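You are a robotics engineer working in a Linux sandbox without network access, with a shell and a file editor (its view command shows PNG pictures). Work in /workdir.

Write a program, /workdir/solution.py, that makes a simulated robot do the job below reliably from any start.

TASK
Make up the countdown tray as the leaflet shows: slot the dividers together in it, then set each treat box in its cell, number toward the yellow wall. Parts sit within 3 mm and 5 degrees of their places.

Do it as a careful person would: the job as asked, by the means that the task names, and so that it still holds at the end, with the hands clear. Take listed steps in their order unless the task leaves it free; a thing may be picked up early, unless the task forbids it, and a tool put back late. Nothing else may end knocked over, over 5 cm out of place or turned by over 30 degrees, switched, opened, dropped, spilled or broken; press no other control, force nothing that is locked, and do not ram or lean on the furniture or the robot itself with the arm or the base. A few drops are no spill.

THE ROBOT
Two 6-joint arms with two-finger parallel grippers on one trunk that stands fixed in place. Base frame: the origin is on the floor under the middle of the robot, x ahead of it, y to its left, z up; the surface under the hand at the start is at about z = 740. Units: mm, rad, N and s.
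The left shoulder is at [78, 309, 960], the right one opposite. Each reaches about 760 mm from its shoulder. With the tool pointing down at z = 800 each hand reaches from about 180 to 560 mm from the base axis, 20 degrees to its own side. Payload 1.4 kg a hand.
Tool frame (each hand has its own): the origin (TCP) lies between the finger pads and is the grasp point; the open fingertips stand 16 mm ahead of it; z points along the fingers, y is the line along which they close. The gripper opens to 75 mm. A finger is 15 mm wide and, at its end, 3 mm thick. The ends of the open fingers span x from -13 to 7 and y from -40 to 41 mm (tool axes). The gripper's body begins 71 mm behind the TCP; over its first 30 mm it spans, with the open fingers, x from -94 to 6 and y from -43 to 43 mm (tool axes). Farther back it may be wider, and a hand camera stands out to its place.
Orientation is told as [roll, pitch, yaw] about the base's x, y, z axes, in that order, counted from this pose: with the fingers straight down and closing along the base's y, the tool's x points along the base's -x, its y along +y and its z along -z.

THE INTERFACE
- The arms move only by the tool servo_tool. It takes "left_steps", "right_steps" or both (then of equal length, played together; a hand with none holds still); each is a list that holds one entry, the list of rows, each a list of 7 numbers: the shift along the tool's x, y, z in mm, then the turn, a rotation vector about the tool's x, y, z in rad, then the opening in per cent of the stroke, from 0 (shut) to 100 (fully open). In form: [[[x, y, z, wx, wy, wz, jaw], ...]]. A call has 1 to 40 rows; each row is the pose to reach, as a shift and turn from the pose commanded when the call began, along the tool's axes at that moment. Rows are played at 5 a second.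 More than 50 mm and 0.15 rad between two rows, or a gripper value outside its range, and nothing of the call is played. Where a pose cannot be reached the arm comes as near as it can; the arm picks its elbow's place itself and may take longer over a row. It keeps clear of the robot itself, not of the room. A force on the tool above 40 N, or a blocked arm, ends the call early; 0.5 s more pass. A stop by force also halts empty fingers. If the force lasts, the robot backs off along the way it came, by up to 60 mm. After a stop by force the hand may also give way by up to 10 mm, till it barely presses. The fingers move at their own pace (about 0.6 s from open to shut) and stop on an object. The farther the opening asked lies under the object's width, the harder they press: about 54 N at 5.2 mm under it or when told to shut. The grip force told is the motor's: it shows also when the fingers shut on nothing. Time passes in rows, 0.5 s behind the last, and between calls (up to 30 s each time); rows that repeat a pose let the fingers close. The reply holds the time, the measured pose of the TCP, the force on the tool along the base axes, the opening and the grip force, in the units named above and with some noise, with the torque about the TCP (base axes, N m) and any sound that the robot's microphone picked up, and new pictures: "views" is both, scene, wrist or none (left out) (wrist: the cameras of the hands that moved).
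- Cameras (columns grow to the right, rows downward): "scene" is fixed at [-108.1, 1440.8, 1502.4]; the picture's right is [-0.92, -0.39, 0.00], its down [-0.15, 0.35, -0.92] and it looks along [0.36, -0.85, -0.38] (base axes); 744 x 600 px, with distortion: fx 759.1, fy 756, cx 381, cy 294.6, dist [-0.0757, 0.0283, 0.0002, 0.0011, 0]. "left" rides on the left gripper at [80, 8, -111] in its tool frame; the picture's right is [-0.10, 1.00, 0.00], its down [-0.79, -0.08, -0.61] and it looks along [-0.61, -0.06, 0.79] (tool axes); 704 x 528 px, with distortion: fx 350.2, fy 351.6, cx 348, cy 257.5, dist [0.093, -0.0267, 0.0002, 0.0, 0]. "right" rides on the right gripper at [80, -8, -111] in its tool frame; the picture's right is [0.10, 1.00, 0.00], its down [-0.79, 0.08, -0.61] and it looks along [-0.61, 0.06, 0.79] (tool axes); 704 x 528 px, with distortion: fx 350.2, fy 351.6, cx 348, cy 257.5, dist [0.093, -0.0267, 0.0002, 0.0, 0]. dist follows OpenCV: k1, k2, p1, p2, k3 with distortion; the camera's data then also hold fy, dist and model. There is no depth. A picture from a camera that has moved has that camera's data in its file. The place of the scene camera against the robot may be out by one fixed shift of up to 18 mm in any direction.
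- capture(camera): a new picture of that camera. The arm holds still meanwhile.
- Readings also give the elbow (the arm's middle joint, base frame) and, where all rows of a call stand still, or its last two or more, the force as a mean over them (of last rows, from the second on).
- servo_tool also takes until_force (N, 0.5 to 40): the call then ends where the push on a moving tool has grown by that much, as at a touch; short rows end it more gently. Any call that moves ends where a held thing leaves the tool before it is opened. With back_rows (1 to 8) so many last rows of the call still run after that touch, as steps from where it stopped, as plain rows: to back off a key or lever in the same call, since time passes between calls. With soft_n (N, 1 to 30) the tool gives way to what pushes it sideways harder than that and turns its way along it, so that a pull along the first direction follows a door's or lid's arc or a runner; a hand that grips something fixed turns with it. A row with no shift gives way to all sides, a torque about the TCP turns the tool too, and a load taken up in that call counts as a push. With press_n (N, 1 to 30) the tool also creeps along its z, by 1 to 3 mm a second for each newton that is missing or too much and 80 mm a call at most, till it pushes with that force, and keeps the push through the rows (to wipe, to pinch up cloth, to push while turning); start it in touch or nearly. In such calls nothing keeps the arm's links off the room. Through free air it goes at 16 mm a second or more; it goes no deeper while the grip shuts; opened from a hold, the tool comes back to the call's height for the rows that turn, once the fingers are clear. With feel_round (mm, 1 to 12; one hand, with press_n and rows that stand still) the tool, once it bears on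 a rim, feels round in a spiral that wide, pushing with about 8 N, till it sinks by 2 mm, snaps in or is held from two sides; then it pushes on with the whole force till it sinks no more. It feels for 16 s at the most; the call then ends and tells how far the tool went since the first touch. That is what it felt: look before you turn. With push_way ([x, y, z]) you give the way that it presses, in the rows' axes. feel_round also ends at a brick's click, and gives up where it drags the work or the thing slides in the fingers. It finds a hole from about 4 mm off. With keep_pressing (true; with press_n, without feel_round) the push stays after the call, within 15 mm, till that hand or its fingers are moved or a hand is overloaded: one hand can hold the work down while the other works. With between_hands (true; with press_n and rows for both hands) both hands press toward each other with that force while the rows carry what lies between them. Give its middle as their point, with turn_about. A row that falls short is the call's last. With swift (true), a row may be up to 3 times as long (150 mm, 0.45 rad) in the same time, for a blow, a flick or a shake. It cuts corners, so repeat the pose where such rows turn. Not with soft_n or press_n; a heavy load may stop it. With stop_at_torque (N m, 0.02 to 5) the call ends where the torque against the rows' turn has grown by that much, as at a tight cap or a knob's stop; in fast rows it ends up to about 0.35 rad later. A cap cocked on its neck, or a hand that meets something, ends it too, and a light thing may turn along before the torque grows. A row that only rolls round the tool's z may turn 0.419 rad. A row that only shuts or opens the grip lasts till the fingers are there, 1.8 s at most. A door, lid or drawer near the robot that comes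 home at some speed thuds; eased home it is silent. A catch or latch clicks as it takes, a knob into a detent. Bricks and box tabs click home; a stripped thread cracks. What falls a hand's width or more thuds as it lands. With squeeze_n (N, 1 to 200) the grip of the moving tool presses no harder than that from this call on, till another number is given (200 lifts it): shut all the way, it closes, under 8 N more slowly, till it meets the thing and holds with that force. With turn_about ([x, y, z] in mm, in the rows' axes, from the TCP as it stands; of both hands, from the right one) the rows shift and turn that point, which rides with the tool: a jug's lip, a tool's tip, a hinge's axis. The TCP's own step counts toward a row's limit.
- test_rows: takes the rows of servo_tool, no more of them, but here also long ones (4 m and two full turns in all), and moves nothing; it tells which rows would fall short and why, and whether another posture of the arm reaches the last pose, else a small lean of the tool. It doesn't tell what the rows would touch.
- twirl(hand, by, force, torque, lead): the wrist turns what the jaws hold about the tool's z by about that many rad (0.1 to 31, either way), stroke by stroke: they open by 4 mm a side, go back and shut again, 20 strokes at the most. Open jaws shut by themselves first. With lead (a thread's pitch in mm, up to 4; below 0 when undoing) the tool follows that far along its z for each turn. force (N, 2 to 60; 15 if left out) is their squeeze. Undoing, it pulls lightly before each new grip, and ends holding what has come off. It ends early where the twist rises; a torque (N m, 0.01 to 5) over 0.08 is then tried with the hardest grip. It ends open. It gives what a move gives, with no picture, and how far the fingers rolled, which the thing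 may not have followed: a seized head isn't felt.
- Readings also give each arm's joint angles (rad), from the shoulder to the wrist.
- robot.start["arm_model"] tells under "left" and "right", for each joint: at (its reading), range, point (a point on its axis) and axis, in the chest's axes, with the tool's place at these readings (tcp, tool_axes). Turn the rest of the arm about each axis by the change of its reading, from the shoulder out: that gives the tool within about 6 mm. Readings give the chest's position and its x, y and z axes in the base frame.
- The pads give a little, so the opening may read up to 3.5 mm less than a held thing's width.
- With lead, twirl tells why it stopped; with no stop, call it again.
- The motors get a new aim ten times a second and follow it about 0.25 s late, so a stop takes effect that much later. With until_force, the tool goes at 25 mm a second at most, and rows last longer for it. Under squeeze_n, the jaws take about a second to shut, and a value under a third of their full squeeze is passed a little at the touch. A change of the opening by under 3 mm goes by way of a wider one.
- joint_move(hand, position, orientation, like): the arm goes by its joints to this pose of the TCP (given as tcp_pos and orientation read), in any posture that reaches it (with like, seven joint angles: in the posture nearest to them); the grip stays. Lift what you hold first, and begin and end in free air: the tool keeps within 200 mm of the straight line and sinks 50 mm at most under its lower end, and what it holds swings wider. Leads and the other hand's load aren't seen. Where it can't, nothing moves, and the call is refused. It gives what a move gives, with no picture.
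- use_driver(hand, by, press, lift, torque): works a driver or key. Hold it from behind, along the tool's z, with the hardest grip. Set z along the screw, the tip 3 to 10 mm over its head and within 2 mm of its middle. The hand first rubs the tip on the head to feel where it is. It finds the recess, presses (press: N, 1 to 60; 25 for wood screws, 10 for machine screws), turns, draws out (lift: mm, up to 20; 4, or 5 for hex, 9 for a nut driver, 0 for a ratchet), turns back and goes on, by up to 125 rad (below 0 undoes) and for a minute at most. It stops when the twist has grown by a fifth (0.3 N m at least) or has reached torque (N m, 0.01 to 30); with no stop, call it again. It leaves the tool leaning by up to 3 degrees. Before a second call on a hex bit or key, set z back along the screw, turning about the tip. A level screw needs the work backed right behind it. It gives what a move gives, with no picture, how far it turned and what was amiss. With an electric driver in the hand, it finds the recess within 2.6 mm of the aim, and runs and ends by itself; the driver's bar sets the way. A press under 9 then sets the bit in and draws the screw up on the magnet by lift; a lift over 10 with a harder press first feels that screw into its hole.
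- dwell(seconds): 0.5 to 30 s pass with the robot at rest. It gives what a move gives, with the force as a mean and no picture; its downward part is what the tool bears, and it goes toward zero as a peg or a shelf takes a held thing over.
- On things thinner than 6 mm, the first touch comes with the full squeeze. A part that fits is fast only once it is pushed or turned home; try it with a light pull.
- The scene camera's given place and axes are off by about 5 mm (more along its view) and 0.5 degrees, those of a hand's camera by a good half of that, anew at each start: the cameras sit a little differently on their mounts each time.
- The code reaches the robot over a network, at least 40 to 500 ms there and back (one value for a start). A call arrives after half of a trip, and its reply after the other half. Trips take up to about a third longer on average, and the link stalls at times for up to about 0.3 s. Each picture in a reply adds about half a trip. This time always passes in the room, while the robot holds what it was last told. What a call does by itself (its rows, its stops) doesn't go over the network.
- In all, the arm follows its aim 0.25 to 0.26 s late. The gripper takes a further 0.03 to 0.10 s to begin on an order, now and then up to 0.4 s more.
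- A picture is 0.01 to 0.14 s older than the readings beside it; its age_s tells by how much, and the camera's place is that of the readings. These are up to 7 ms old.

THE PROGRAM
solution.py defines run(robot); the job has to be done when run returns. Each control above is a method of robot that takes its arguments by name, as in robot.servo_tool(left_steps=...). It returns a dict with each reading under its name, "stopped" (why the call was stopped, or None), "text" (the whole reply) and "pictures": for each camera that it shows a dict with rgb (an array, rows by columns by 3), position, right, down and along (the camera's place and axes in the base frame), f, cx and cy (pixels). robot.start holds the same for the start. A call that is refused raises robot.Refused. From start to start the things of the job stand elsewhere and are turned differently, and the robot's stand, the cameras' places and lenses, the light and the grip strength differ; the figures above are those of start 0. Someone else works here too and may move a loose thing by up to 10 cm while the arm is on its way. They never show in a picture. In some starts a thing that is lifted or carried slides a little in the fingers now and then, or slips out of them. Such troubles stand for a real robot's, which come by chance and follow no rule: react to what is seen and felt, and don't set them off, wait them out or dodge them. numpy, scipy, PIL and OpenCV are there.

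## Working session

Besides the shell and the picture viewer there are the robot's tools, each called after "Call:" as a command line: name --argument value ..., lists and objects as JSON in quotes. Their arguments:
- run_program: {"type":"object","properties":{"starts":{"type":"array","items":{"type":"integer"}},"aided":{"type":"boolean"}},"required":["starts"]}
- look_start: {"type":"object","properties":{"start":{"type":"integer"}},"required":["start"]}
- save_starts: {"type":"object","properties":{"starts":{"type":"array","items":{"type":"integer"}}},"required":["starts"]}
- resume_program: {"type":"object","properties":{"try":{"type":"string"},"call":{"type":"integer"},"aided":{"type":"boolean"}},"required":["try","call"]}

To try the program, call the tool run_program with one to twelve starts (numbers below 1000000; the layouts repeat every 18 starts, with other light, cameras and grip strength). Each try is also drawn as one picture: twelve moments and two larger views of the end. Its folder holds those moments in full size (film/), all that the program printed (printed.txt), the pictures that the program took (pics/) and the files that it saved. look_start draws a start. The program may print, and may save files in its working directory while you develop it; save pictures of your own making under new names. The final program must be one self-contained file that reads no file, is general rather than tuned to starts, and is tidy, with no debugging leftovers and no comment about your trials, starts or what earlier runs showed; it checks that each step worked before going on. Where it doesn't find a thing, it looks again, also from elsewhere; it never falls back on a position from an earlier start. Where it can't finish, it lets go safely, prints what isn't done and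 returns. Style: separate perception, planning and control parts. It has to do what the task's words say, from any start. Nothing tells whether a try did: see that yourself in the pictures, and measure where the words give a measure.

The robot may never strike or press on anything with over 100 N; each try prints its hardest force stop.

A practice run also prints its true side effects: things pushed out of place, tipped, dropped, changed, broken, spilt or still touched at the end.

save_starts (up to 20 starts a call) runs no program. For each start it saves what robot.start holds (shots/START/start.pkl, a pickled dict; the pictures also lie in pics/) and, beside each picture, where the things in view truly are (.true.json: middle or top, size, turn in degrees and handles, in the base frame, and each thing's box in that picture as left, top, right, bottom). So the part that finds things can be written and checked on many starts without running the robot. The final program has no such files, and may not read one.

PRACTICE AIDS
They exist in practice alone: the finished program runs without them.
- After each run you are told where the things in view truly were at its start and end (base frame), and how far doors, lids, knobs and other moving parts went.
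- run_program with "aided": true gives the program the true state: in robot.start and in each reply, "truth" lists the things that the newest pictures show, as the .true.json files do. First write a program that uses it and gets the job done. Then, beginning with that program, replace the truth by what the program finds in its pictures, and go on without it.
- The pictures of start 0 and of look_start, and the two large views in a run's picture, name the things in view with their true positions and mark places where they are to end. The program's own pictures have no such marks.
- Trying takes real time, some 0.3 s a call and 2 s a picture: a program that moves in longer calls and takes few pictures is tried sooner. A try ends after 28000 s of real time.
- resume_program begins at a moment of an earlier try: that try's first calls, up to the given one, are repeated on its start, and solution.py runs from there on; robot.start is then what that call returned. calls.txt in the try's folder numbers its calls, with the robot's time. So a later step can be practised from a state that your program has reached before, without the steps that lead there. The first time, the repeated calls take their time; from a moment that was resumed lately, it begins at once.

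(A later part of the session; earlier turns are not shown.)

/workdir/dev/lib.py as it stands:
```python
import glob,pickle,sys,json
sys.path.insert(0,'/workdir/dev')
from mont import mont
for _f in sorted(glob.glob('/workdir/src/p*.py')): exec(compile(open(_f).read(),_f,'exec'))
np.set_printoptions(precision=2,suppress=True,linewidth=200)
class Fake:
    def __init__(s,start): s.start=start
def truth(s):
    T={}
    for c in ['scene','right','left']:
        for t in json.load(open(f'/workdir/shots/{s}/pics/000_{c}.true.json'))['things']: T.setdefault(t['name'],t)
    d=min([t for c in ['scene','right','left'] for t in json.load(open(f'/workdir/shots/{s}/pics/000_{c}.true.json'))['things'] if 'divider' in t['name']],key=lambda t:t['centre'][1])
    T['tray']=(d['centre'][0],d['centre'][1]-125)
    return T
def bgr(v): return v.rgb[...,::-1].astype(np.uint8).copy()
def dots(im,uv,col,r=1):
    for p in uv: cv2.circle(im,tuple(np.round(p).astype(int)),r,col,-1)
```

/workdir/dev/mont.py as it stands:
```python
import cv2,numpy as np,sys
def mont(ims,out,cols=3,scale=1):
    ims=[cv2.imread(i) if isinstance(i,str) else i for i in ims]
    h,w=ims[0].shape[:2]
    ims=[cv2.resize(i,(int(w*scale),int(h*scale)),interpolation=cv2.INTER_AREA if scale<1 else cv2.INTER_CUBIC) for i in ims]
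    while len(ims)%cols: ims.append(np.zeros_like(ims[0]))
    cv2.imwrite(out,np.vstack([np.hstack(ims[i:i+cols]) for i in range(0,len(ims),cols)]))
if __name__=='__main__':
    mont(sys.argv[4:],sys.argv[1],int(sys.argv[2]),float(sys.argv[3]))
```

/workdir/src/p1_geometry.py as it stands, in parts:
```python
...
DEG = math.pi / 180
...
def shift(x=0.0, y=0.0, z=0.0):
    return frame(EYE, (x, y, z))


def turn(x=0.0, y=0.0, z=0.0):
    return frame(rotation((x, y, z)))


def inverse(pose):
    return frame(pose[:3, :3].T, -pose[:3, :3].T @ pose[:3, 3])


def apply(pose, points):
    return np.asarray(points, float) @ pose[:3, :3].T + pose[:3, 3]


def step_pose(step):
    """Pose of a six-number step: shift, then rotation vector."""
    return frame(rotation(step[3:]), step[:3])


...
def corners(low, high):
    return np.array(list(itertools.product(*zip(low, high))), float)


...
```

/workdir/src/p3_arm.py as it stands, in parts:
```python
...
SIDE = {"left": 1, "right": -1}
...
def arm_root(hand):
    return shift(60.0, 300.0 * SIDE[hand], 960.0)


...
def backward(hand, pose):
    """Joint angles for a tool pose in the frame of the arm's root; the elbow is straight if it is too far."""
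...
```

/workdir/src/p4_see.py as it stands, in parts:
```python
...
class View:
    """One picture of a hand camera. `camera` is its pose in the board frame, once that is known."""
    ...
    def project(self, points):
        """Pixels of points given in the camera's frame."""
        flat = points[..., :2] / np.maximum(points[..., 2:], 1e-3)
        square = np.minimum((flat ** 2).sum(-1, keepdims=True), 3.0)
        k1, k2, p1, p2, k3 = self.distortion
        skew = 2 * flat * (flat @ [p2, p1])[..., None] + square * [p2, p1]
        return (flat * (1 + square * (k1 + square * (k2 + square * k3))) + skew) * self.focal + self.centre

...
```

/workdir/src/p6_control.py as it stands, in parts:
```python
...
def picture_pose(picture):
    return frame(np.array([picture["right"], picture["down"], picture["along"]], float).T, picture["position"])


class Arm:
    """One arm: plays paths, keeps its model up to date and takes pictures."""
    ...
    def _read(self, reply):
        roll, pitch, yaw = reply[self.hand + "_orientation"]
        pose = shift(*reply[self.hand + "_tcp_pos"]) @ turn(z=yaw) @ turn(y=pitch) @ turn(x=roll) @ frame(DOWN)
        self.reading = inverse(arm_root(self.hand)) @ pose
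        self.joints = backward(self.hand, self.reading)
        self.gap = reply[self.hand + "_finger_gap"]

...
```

Call:
run_program --starts '[20]'

```text
start 20: the program ran to its end; ended at 144 s after 82 calls; force stops 0; side effects: none; picture: runs/005_start20/film.png
truly, at the start (base frame, mm): black divider middle [530.0, 120.0, 760.0], turned 0.0 degrees; purple divider middle [530.0, 162.0, 760.0], turned 0.0 degrees; black divider middle [530.0, 204.0, 760.0], turned 0.0 degrees; purple divider middle [530.0, 246.0, 760.0], turned 0.0 degrees; orange treat box middle [578.0, -521.0, 769.0], turned -162.0 degrees; white treat box middle [500.0, 422.0, 769.0], turned 77.0 degrees; green treat box middle [462.0, -233.0, 775.0], turned 153.0 degrees; purple treat box middle [688.0, -425.0, 775.0], turned 76.0 degrees; yellow treat box middle [404.0, 365.0, 772.0], turned 40.0 degrees; red treat box middle [661.0, -244.0, 775.0], turned -32.0 degrees; teal treat box middle [542.0, -148.0, 775.0], turned -57.0 degrees; pink treat box middle [676.0, 370.0, 772.0], turned 84.0 degrees; black treat box middle [461.0, -335.0, 775.0], turned -30.0 degrees; countdown tray middle [530.0, -5.0, 762.0], turned -90.0 degrees; countdown project board middle [565.0, -55.0, 747.0], turned -90.0 degrees
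truly, at the end (base frame, mm): black divider middle [530.0, 120.0, 760.0], turned 0.0 degrees; purple divider middle [530.0, 162.0, 760.0], turned 0.0 degrees; black divider middle [530.0, 204.0, 760.0], turned 0.0 degrees; purple divider middle [530.0, 246.0, 760.0], turned 0.0 degrees; orange treat box middle [578.0, -521.0, 769.0], turned -162.0 degrees; white treat box middle [500.0, 422.0, 769.0], turned 77.0 degrees; green treat box middle [462.0, -233.0, 775.0], turned 153.0 degrees; purple treat box middle [688.0, -425.0, 775.0], turned 76.0 degrees; yellow treat box middle [404.0, 365.0, 772.0], turned 40.0 degrees; red treat box middle [661.0, -244.0, 775.0], turned -32.0 degrees; teal treat box middle [539.0, -149.0, 775.0], turned -50.0 degrees; pink treat box middle [676.0, 370.0, 772.0], turned 84.0 degrees; black treat box middle [461.0, -335.0, 775.0], turned -30.0 degrees; countdown tray middle [420.0, 21.0, 762.0], turned -90.0 degrees; countdown project board middle [565.0, -55.0, 747.0], turned -90.0 degrees
 [ 0.35  0.34 -0.27] gap 0.0
   glide [-12.66   5.9   -4.85] [  1.05 -72.29 160.9  -83.38  -6.3    1.6 ] [3.3, -1.5, 0.1]
51 home False 111 0 pose [-45.37   8.23  43.36] surprise [0. 0. 0.] gap 0.0
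54 left True 146 0 pose [-199.34  -77.59   79.48] surprise [-0.12  0.32 -0.28] gap 15.0
56 open True 141 0 pose [-199.69  -77.18   80.07] surprise [0.3  0.12 0.16] gap 75.0
   settle [101.87 -65.99  11.26] [   3.44  373.69 -745.72  271.01  -45.64   22.22] [-351.36  432.06 -967.84  556.88    4.69  313.83]
   settle [ 86.98 -44.08  13.48] [ -13.02  229.13 -471.12  117.61  -30.67   -2.78] [-353.08  245.21 -594.98  421.38   27.51  302.72]
   settle [ 67.33 -30.75  12.38] [ -17.92  130.87 -278.7    16.49  -32.38  -14.12] [-346.57  130.65 -359.42  362.57   42.85  304.11]
62 pre touch True 173 3 pose [-32.35  74.18  43.59] surprise [ 0.31 -0.07  1.2 ] gap 0.0
   glide [ 62.58 -26.65  21.42] [ -19.62   57.52 -177.9   -53.02  -22.25  -21.25] [-0.3, -4.2, 5.5]
64 touch 20 False 21 8 pose [-37.42  78.35  41.42] surprise [0. 0. 0.] gap 0.0
   glide [ 62.68 -26.75  27.06] [ -18.98   48.38 -187.96  -29.83  -20.71  -22.44] [0.8, -4.4, 8.3]
66 touch 14 False 31 10 pose [-37.32  78.25  41.06] surprise [0. 0. 0.] gap 0.0
   glide [ 63.09 -27.05  32.61] [ -18.27   38.86 -198.02   -7.96  -18.56  -21.7 ] [-1.2, -3.4, 11.5]
68 touch 8 False 39 10 pose [-36.91  77.95  40.61] surprise [0. 0. 0.] gap 0.0
   glide [ 63.78 -27.14  38.07] [ -18.86   28.97 -206.68   11.59  -19.89  -26.77] [-2.2, -3.4, 14.0]
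70 touch 2 False 44 9 pose [-36.22  77.86  40.07] surprise [0. 0. 0.] gap 0.0
   settle [-1.79 16.84 -6.18] [-12.6  -25.3   75.56 -48.59  44.44 -26.69] [-337.61   65.22 -220.07  354.32   59.04  311.17]
   settle [-4.53 10.16 -3.06] [ -6.14 -22.09  53.63 -22.6   24.08  -8.72] [-331.31   77.87 -257.85  378.62   36.82  324.52]
   settle [-5.41  4.79 -2.45] [ -0.36 -17.57  42.27 -17.62  12.13  -2.02] [-328.24   88.91 -284.67  389.92   24.78  328.88]
   glide [ 0.25 -0.2  -1.15] [ 1.31  5.99 -6.66  3.59  3.01 -2.75] [-1.6, 1.0, 0.3]
77 inside True 135 0 pose [-58.4   49.64  36.59] surprise [-0.64 -0.16 -0.26] gap 0.0
   glide [12.2  -6.49 -3.99] [  -4.14   71.67 -119.43   65.23  -12.18    0.32] [-2.7, 0.0, 0.5]
79 pushed True 187 0 pose [-45.94  78.53  33.98] surprise [-0.14 -0.98 -0.04] gap 0.0
   glide [ 6.3  -2.75 -1.3 ] [ -0.78  34.78 -60.82  34.06  -0.99   0.71] [0.0, 0.9, -0.6]
82 end False 109 0 pose [-191.8   -24.13   95.56] surprise [0. 0. 0.] gap 0.0
real 250 cpu 3 calls 83 pics 30
```

```bash
cd /workdir; cat runs/005_start20/printed.txt | cut -c1-220 | head -90
```

```text
left (array([520.85,  -4.44]), 447, 37)
5 survey True 435 37 pose [-217.58  329.12  312.75] surprise [ 0.14 -0.17  0.  ] gap 75.0
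7 survey True 518 74 pose [-159.51  292.88  294.15] surprise [-1.44 -0.97  1.06] gap 75.0
right (array([541.95,  -6.07]), 852, 59)
10 survey True 818 58 pose [-212.48 -231.85  309.49] surprise [-0.24  0.39 -0.08] gap 75.0
12 survey True 711 63 pose [-150.91 -191.47  286.1 ] surprise [-0.35  1.01  0.66] gap 75.0
14 posed True 353 80 pose [-206.39  -10.56  101.11] surprise [-0.26  0.23 -0.41] gap 75.0
16 hand side False 7 0 pose [-272.55  114.66  217.71] surprise [0. 0. 0.] gap 75.0
18 hand back False 38 0 pose [-272.55  114.66  217.71] surprise [0. 0. 0.] gap 75.0
21 above True 416 105 pose [-111.24    3.65   82.78] surprise [-1.   -2.32  2.35] gap 75.0
   settle [ -92.34 -126.71  -10.98] [ 327.4  -134.8   329.13 -340.14  -68.44 -327.34] [0. 0. 0. 0. 0. 0.]
   settle [-28.83 -95.33  -8.13] [ 184.02   -0.34   54.39 -159.59  -68.78 -144.21] [-163.7    67.4  -164.57  170.07   34.22  163.67]
   settle [  5.47 -41.68  -7.54] [ 80.64  49.56 -50.21 -61.42  10.79 -81.5 ] [-255.71   67.57 -191.76  249.86   68.61  235.78]
26 near True 206 0 pose [-3.45 84.66 45.17] surprise [1.07 1.34 0.7 ] gap 24.5
   settle [  9.52 -22.39  -3.84] [ 38.64  51.3  -74.94  -8.01  11.3  -38.54] [-296.03   42.79 -166.66  280.57   63.22  276.53]
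   settle [ 6.95 -9.31 -3.24] [ 15.06  37.51 -55.     6.63   8.44 -24.53] [-315.35   17.14 -129.19  284.58   57.57  295.8 ]
   settle [ 5.35 -3.76 -2.97] [  4.34  26.02 -35.26   3.22   5.79 -13.44] [-322.89   -1.61 -101.69  281.26   53.35  308.07]
   glide [ 5.87 -3.85 15.33] [  3.18   2.65 -70.93  67.72  -0.57 -10.71] [-0.2, 0.8, 6.4]
31 at True 276 1 pose [ -3.65 121.21  48.02] surprise [0.48 0.06 0.69] gap 24.3
t: 47.9
left_tcp_pos: [529.3, 112.2, 795.0]
left_orientation: [0.024, -0.36, -0.042]
left_ft_force: [-2.7, 0.6, 5.9]
left_mean force: [-3.33, 1.51, 5.42]
left_wrist_torque: [-0.01, 0.07, -0.03]
left_finger_gap: 0.0
left_finger_force: 34.7
left_joint angles: [0.4, 0.913, 0.0, 1.243, 0.654, 1.717, 0.337]
left_elbow: [271.0, 211.1, 1121.0]
right_tcp_pos: [321.8, -237.8, 1054.5]
right_orientation: [-0.017, -0.117, 0.635]
right_ft_force: [0.6, -0.3, -0.6]
right_mean force: [0.48, 0.64, 0.18]
right_wrist_torque: [-0.01, -0.03, -0.03]
right_finger_gap: 75.0
right_finger_force: 0.1
right_joint angles: [0.276, 0.08, 0.0, 1.429, 1.517, 1.546, -0.358]
right_elbow: [100.0, -289.0, 1223.0]
left joints allow a turn about the tool's z of: [2.443, -1.745]
chest position: [-0.0, 0.1, 960.0]
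chest axes: [[1.0, 0.0, 0.0001], [0.0, 1.0, 0.0], [-0.0001, 0.0, 1.0]]
33 shut True 273 1 pose [ -2.33 118.79  48.22] surprise [-0.61 -1.43  0.12] gap 0.0
   glide [ 2.69 -1.29 -3.43] [  2.99  18.51 -20.37   2.37   5.09  -9.39] [2.1, -0.4, 0.6]
35 lifted True 279 0 pose [ -7.63 123.48  47.99] surprise [-0.32 -0.24 -0.58] gap 0.0
37 over True 158 0 pose [-194.83  -77.18   73.46] surprise [ 0.47  1.27 -0.23] gap 0.0
   settle [-52.39  40.34  -1.11] [  18.03 -211.78  400.39  -50.86   90.48    1.33] [-325.06  -14.62  -84.06  279.65   50.45  314.79]
   settle [-39.55  18.79  -0.64] [  16.66 -157.1   297.4   -54.34   23.67    0.83] [-334.07   91.27 -284.25  305.08    5.21  314.12]
   settle [-30.06  11.63  -2.57] [  11.14 -138.21  271.71  -84.69    4.21    4.44] [-342.4   169.81 -432.95  332.25   -6.62  313.7 ]
41 hover True 289 0 pose [-63.05  13.93  85.47] surprise [-0.27 -0.03 -0.19] gap 0.0
   settle [-21.32   7.74  -0.38] [   6.95 -121.29  233.42  -92.4    -9.84    2.58] [-347.97  238.92 -568.81  374.59   -8.73  311.48]
   settle [-19.63  10.3   -6.83] [   1.53 -122.62  262.09 -122.73   -9.15   -2.56] [-351.45  299.56 -685.52  420.79   -3.81  310.19]
   settle [-20.26  13.01  -7.47] [  -1.69 -142.37  302.56 -149.45   -7.85   -4.72] [-352.21  360.87 -816.57  482.16    0.77  311.47]
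45 hover2 True 211 0 pose [-53.03  15.43  77.77] surprise [-0.06  0.09  0.02] gap 0.0
   glide [-20.26  12.39  -5.43] [  -0.53 -146.01  302.94 -157.3    -6.68   -4.67] [-2.9, 2.2, -1.0]
47 in True 181 0 pose [-52.03  15.82  66.91] surprise [0.94 1.1  0.12] gap 0.0
   glide [-17.51   8.47  -4.57] [   0.62 -109.98  231.49 -118.01   -6.31    1.88] [6.8, -4.9, -0.3]
49 in2 True 153 0 pose [-49.87  11.14  55.38] surprise [ 0.35  0.34 -0.27] gap 0.0
   glide [-12.66   5.9   -4.85] [  1.05 -72.29 160.9  -83.38  -6.3    1.6 ] [3.3, -1.5, 0.1]
51 home False 111 0 pose [-45.37   8.23  43.36] surprise [0. 0. 0.] gap 0.0
54 left True 146 0 pose [-199.34  -77.59   79.48] surprise [-0.12  0.32 -0.28] gap 15.0
56 open True 141 0 pose [-199.69  -77.18   80.07] surprise [0.3  0.12 0.16] gap 75.0
   settle [101.87 -65.99  11.26] [   3.44  373.69 -745.72  271.01  -45.64   22.22] [-351.36  432.06 -967.84  556.88    4.69  313.83]
   settle [ 86.98 -44.08  13.48] [ -13.02  229.13 -471.12  117.61  -30.67   -2.78] [-353.08  245.21 -594.98  421.38   27.51  302.72]
   settle [ 67.33 -30.75  12.38] [ -17.92  130.87 -278.7    16.49  -32.38  -14.12] [-346.57  130.65 -359.42  362.57   42.85  304.11]
62 pre touch True 173 3 pose [-32.35  74.18  43.59] surprise [ 0.31 -0.07  1.2 ] gap 0.0
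   glide [ 62.58 -26.65  21.42] [ -19.62   57.52 -177.9   -53.02  -22.25  -21.25] [-0.3, -4.2, 5.5]
64 touch 20 False 21 8 pose [-37.42  78.35  41.42] surprise [0. 0. 0.] gap 0.0
   glide [ 62.68 -26.75  27.06] [ -18.98   48.38 -187.96  -29.83  -20.71  -22.44] [0.8, -4.4, 8.3]
66 touch 14 False 31 10 pose [-37.32  78.25  41.06] surprise [0. 0. 0.] gap 0.0
   glide [ 63.09 -27.05  32.61] [ -18.27   38.86 -198.02   -7.96  -18.56  -21.7 ] [-1.2, -3.4, 11.5]
68 touch 8 False 39 10 pose [-36.91  77.95  40.61] surprise [0. 0. 0.] gap 0.0
   glide [ 63.78 -27.14  38.07] [ -18.86   28.97 -206.68   11.59  -19.89  -26.77] [-2.2, -3.4, 14.0]
70 touch 2 False 44 9 pose [-36.22  77.86  40.07] surprise [0. 0. 0.] gap 0.0
   settle [-1.79 16.84 -6.18] [-12.6  -25.3   75.56 -48.59  44.44 -26.69] [-337.61   65.22 -220.07  354.32   59.04  311.17]
   settle [-4.53 10.16 -3.06] [ -6.14 -22.09  53.63 -22.6   24.08  -8.72] [-331.31   77.87 -257.85  378.62   36.82  324.52]
   settle [-5.41  4.79 -2.45] [ -0.36 -17.57  42.27 -17.62  12.13  -2.02] [-328.24   88.91 -284.67  389.92   24.78  328.88]
   glide [ 0.25 -0.2  -1.15] [ 1.31  5.99 -6.66  3.59  3.01 -2.75] [-1.6, 1.0, 0.3]
77 inside True 135 0 pose [-58.4   49.64  36.59] surprise [-0.64 -0.16 -0.26] gap 0.0
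   glide [12.2  -6.49 -3.99] [  -4.14   71.67 -119.43   65.23  -12.18    0.32] [-2.7, 0.0, 0.5]
79 pushed True 187 0 pose [-45.94  78.53  33.98] surprise [-0.14 -0.98 -0.04] gap 0.0
   glide [ 6.3  -2.75 -1.3 ] [ -0.78  34.78 -60.82  34.06  -0.99   0.71] [0.0, 0.9, -0.6]
82 end False 109 0 pose [-191.8   -24.13   95.56] surprise [0. 0. 0.] gap 0.0
real 250 cpu 3 calls 83 pics 30
```

View /workdir/runs/005_start20/film.png

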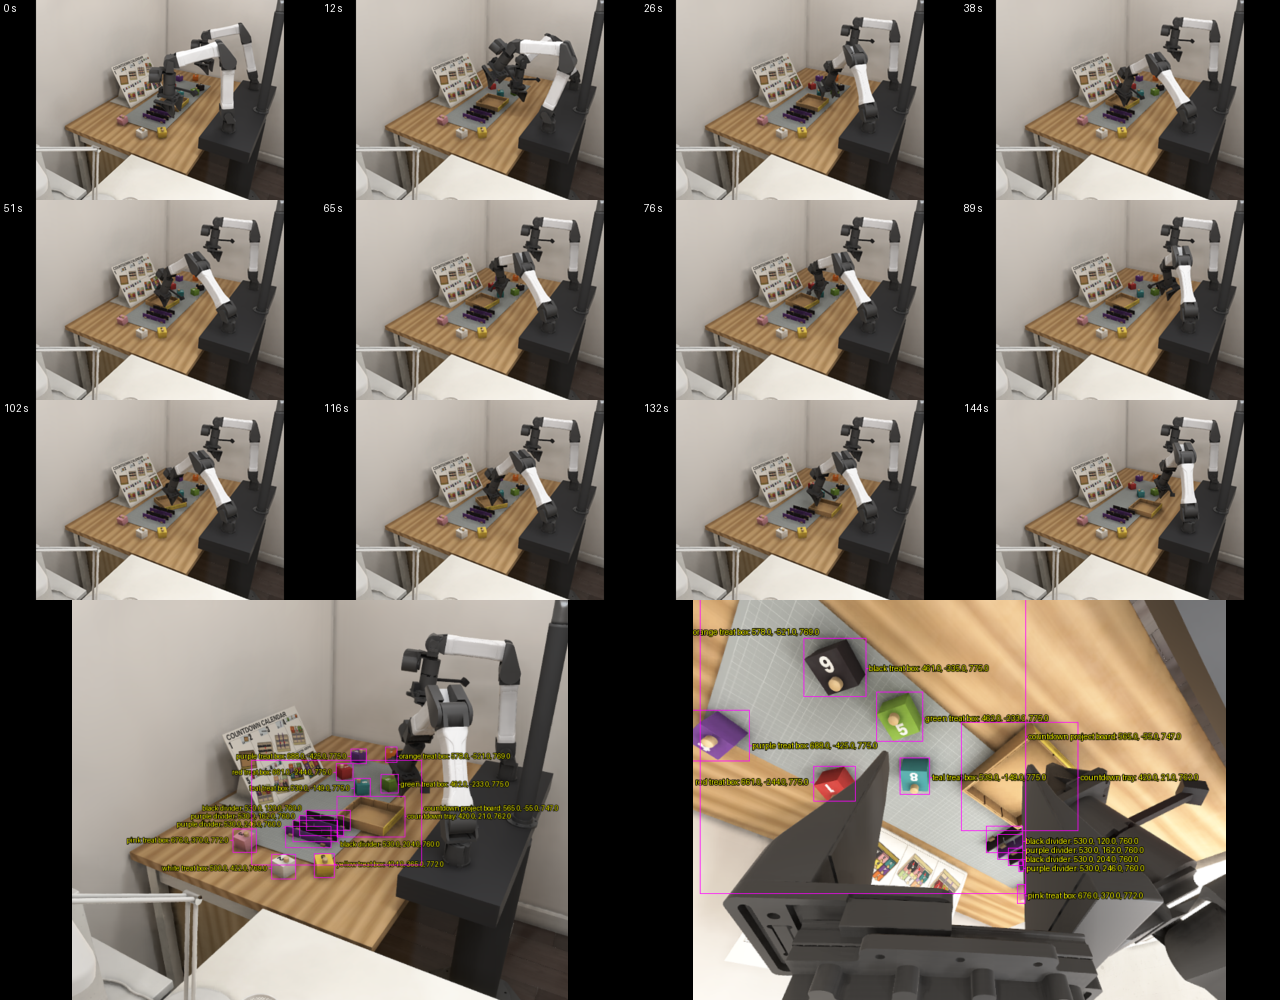

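```bash
cd /workdir; cat > dev/t13.py <<'E'
exec(open('/workdir/dev/lib.py').read())
L=pickle.load(open(sys.argv[1]+'/log.pkl','rb'))
d=L[0][2];arms={h:Arm(Fake(d),h) for h in SIDE}
for i,e in enumerate(L[:int(sys.argv[2])]):
    if e[0]!='servo_tool': continue
    for h,a in arms.items():
        if h+'_steps' in e[1]:
            rows=e[1][h+'_steps'][0];a.command=a.command@step_pose(np.array(rows[-1][:6]));a._read(e[2])
            print(i,h,len(rows),'t',e[2]['t'],'cmd',(arm_root(h)@a.command)[:3,3],'err',(a.reading-a.command)[:3,3],(a.joints-backward(h,a.command))*1000,[l for l in e[2]['text'].split('\n') if not l.startswith(('left_','right_','t:','chest'))and 'joints allow' not in l])
E
python dev/t13.py runs/005_start20 24; python dev/mont.py pics/a.png 2 1 runs/005_start20/pics/0{16,18}_left.png; ls runs/005_start20/pics | head -30
```

```text
1 left 7 t 1.6 cmd [ 293.38  259.87 1112.83] err [ 22.72  63.23 -54.23] [-232.51   41.2   197.71 -168.97   24.1   -76.77] ['left hand out of reach, approached as far as the arm can: row 5 (row 5: joint 4 at its end (1 is at the shoulder); short by 17.0 mm and 0.035 rad)']
2 right 5 t 3.0 cmd [ 293.38 -259.87 1112.83] err [ 28.22  28.67 -57.03] [  64.03  112.46  134.14 -162.37   25.75  236.31] ['right hand out of reach, approached as far as the arm can: row 4 (row 4: joint 4 at its end (1 is at the shoulder); short by 35.0 mm and 0.087 rad)']
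4 left 7 t 4.2 cmd [ 259.91  322.83 1116.53] err [ 53.49   2.37 -56.83] [  84.87  -10.57  244.42 -362.11  -53.79 -569.2 ] ['left hand out of reach, approached as far as the arm can: row 1 (row 1: joint 4 at its end (1 is at the shoulder); short by 6.0 mm and 0.07 rad)']
6 left 5 t 6.0 cmd [ 331.08  324.53 1087.55] err [ 42.52 -38.03 -47.05] [  15.68  -14.93  253.39 -366.36 -343.75 -533.52] []
9 right 7 t 7.5 cmd [ 247.11 -330.87 1115.99] err [ 71.49  94.07 -59.39] [ 418.74  118.43  129.22 -331.69  -50.67 -224.89] ['right hand out of reach, approached as far as the arm can: row 1 (row 1: joint 4 at its end (1 is at the shoulder); short by 7.0 mm and 0.07 rad)']
11 right 5 t 9.2 cmd [ 320.98 -331.44 1092.13] err [ 59.12 137.94 -53.83] [ 371.99  127.43  163.62 -390.67 -168.48 -206.45] []
13 right 8 t 11.6 cmd [ 368.71 -143.91  896.76] err [-46.81 138.21 -45.86] [ 406.31  153.25  -55.49 -193.73    1.3  -231.64] []
15 left 16 t 15.7 cmd [ 337.7   111.37 1017.1 ] err [-78.3   -3.97 -52.  ] [ 132.34 -140.42  328.48   17.4   -40.14 -602.5 ] []
17 right 13 t 19.0 cmd [ 369.26 -145.05  898.17] err [-47.36 142.95 -48.77] [ 391.33  215.9   -81.74 -220.36   -5.12 -254.62] []
19 right 13 t 22.5 cmd [ 247.77 -331.18 1116.33] err [ 74.03  93.68 -63.23] [ 395.52  110.78  151.38 -343.55  -44.98 -236.38] []
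20 left 13 t 25.7 cmd [521.56 116.39 861.82] err [ -99.96 -120.09  -30.72] [ 325.86 -167.02  444.19 -411.64  -70.28 -326.82] []
22 left 2 t 27.4 cmd [522.33 118.28 800.03] err [ -92.23 -127.48  -10.23] [ 328.13 -138.18  333.82 -342.87  -65.1  -320.92] []
23 left 10 t 29.9 cmd [522.5  118.64 800.07] err [ -91.7  -127.84  -10.67] [ 327.4  -134.8   329.13 -340.14  -68.44 -327.34] []
000_left.json
000_left.png
000_right.json
000_right.png
000_scene.json
000_scene.png
003_left.json
003_left.png
005_left.json
005_left.png
008_left.json
008_left.png
009_right.json
009_right.png
011_right.json
011_right.png
013_right.json
013_right.png
016_right.json
016_right.png
018_left.json
018_left.png
021_left.json
021_left.png
025_left.json
025_left.png
031_left.json
031_left.png
038_left.json
038_left.png[ WARN:0@0.008] global loadsave.cpp:275 findDecoder imread_('runs/005_start20/pics/016_left.png'): can't open/read file: check file path/integrity
Traceback (most recent call last):
  File "/workdir/dev/mont.py", line 9, in <module>
    mont(sys.argv[4:],sys.argv[1],int(sys.argv[2]),float(sys.argv[3]))
    ~~~~^^^^^^^^^^^^^^^^^^^^^^^^^^^^^^^^^^^^^^^^^^^^^^^^^^^^^^^^^^^^^^
  File "/workdir/dev/mont.py", line 4, in mont
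    h,w=ims[0].shape[:2]
        ^^^^^^^^^^^^
AttributeError: 'NoneType' object has no attribute 'shape'
```

```bash
cd /workdir; ls runs/005_start20/pics/*.png | tr '\n' ' '; python dev/mont.py pics/a.png 2 1 runs/005_start20/pics/0{18,21,05,08}_left.png
```

```text
runs/005_start20/pics/000_left.png runs/005_start20/pics/000_right.png runs/005_start20/pics/000_scene.png runs/005_start20/pics/003_left.png runs/005_start20/pics/005_left.png runs/005_start20/pics/008_left.png runs/005_start20/pics/009_right.png runs/005_start20/pics/011_right.png runs/005_start20/pics/013_right.png runs/005_start20/pics/016_right.png runs/005_start20/pics/018_left.png runs/005_start20/pics/021_left.png runs/005_start20/pics/025_left.png runs/005_start20/pics/031_left.png runs/005_start20/pics/038_left.png runs/005_start20/pics/040_left.png runs/005_start20/pics/043_left.png runs/005_start20/pics/045_left.png runs/005_start20/pics/051_left.png runs/005_start20/pics/056_left.png runs/005_start20/pics/059_left.png runs/005_start20/pics/061_left.png runs/005_start20/pics/064_left.png runs/005_start20/pics/067_left.png runs/005_start20/pics/070_left.png runs/005_start20/pics/078_left.png runs/005_start20/pics/081_left.png runs/005_start20/pics/083_left.png runs/005_start20/pics/085_left.png runs/005_start20/pics/088_left.png runs/005_start20/pics/097_left.png runs/005_start20/pics/099_left.png runs/005_start20/pics/103_left.png 
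```

View /workdir/pics/a.png

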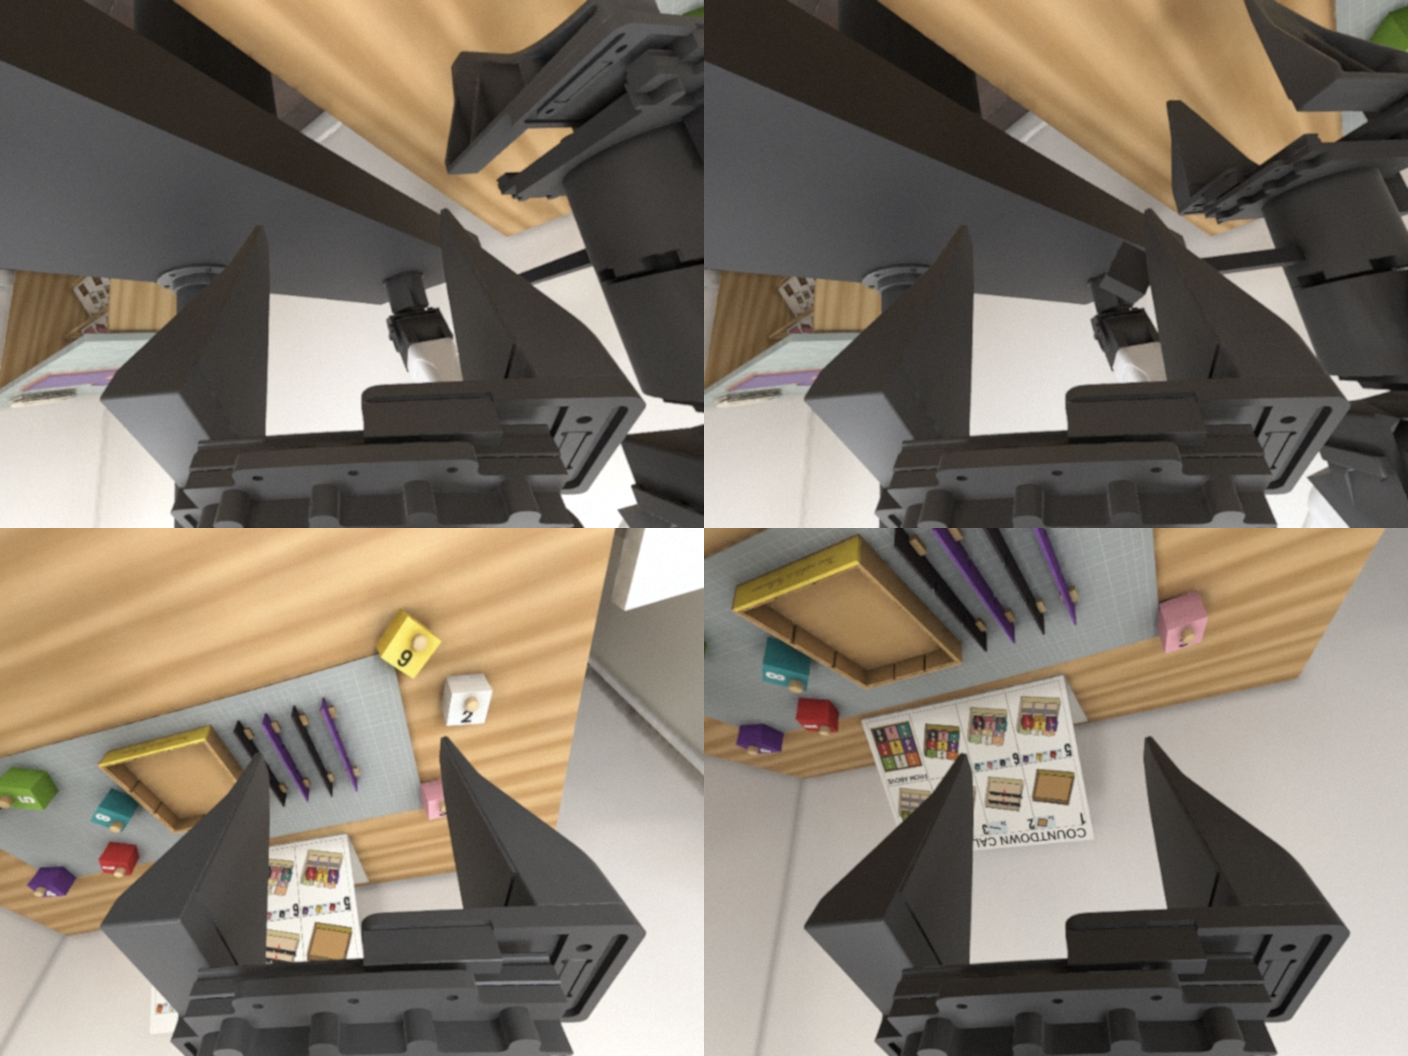

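```bash
cd /workdir; cat > dev/t14.py <<'E'
exec(open('/workdir/dev/lib.py').read())
def wire(im,v,M,block,col=(0,0,255)):
    c=corners(*block)
    for i,j in itertools.combinations(range(8),2):
        if (c[i]!=c[j]).sum()==1:
            p=apply(M,np.linspace(c[i],c[j],30));p=p[p[:,2]>20]
            if len(p)>1: cv2.polylines(im,[v.project(p).round().astype(np.int32)],False,col,1)
ims=[]
for s in (0,2,7,12):
    d=pickle.load(open(f'shots/{s}/start.pkl','rb'));p=d['pictures']['scene'];v=View(p);M=inverse(picture_pose(p));im=bgr(v);tr=truth(s)['tray']
    im=(255*(im/255.)**0.6).astype(np.uint8)
    wire(im,v,M,((-100,-420,830),(150,420,890)))
    wire(im,v,M@shift(tr[0]+210,tr[1]-40,740)@turn(y=35*DEG),((0,-190,0),(3,190,320)),(0,255,0))
    ims.append(cv2.resize(im,(744,600)))
mont(ims,'pics/a.png',2,1)
E
python dev/t14.py
```

```text
(no output)
```

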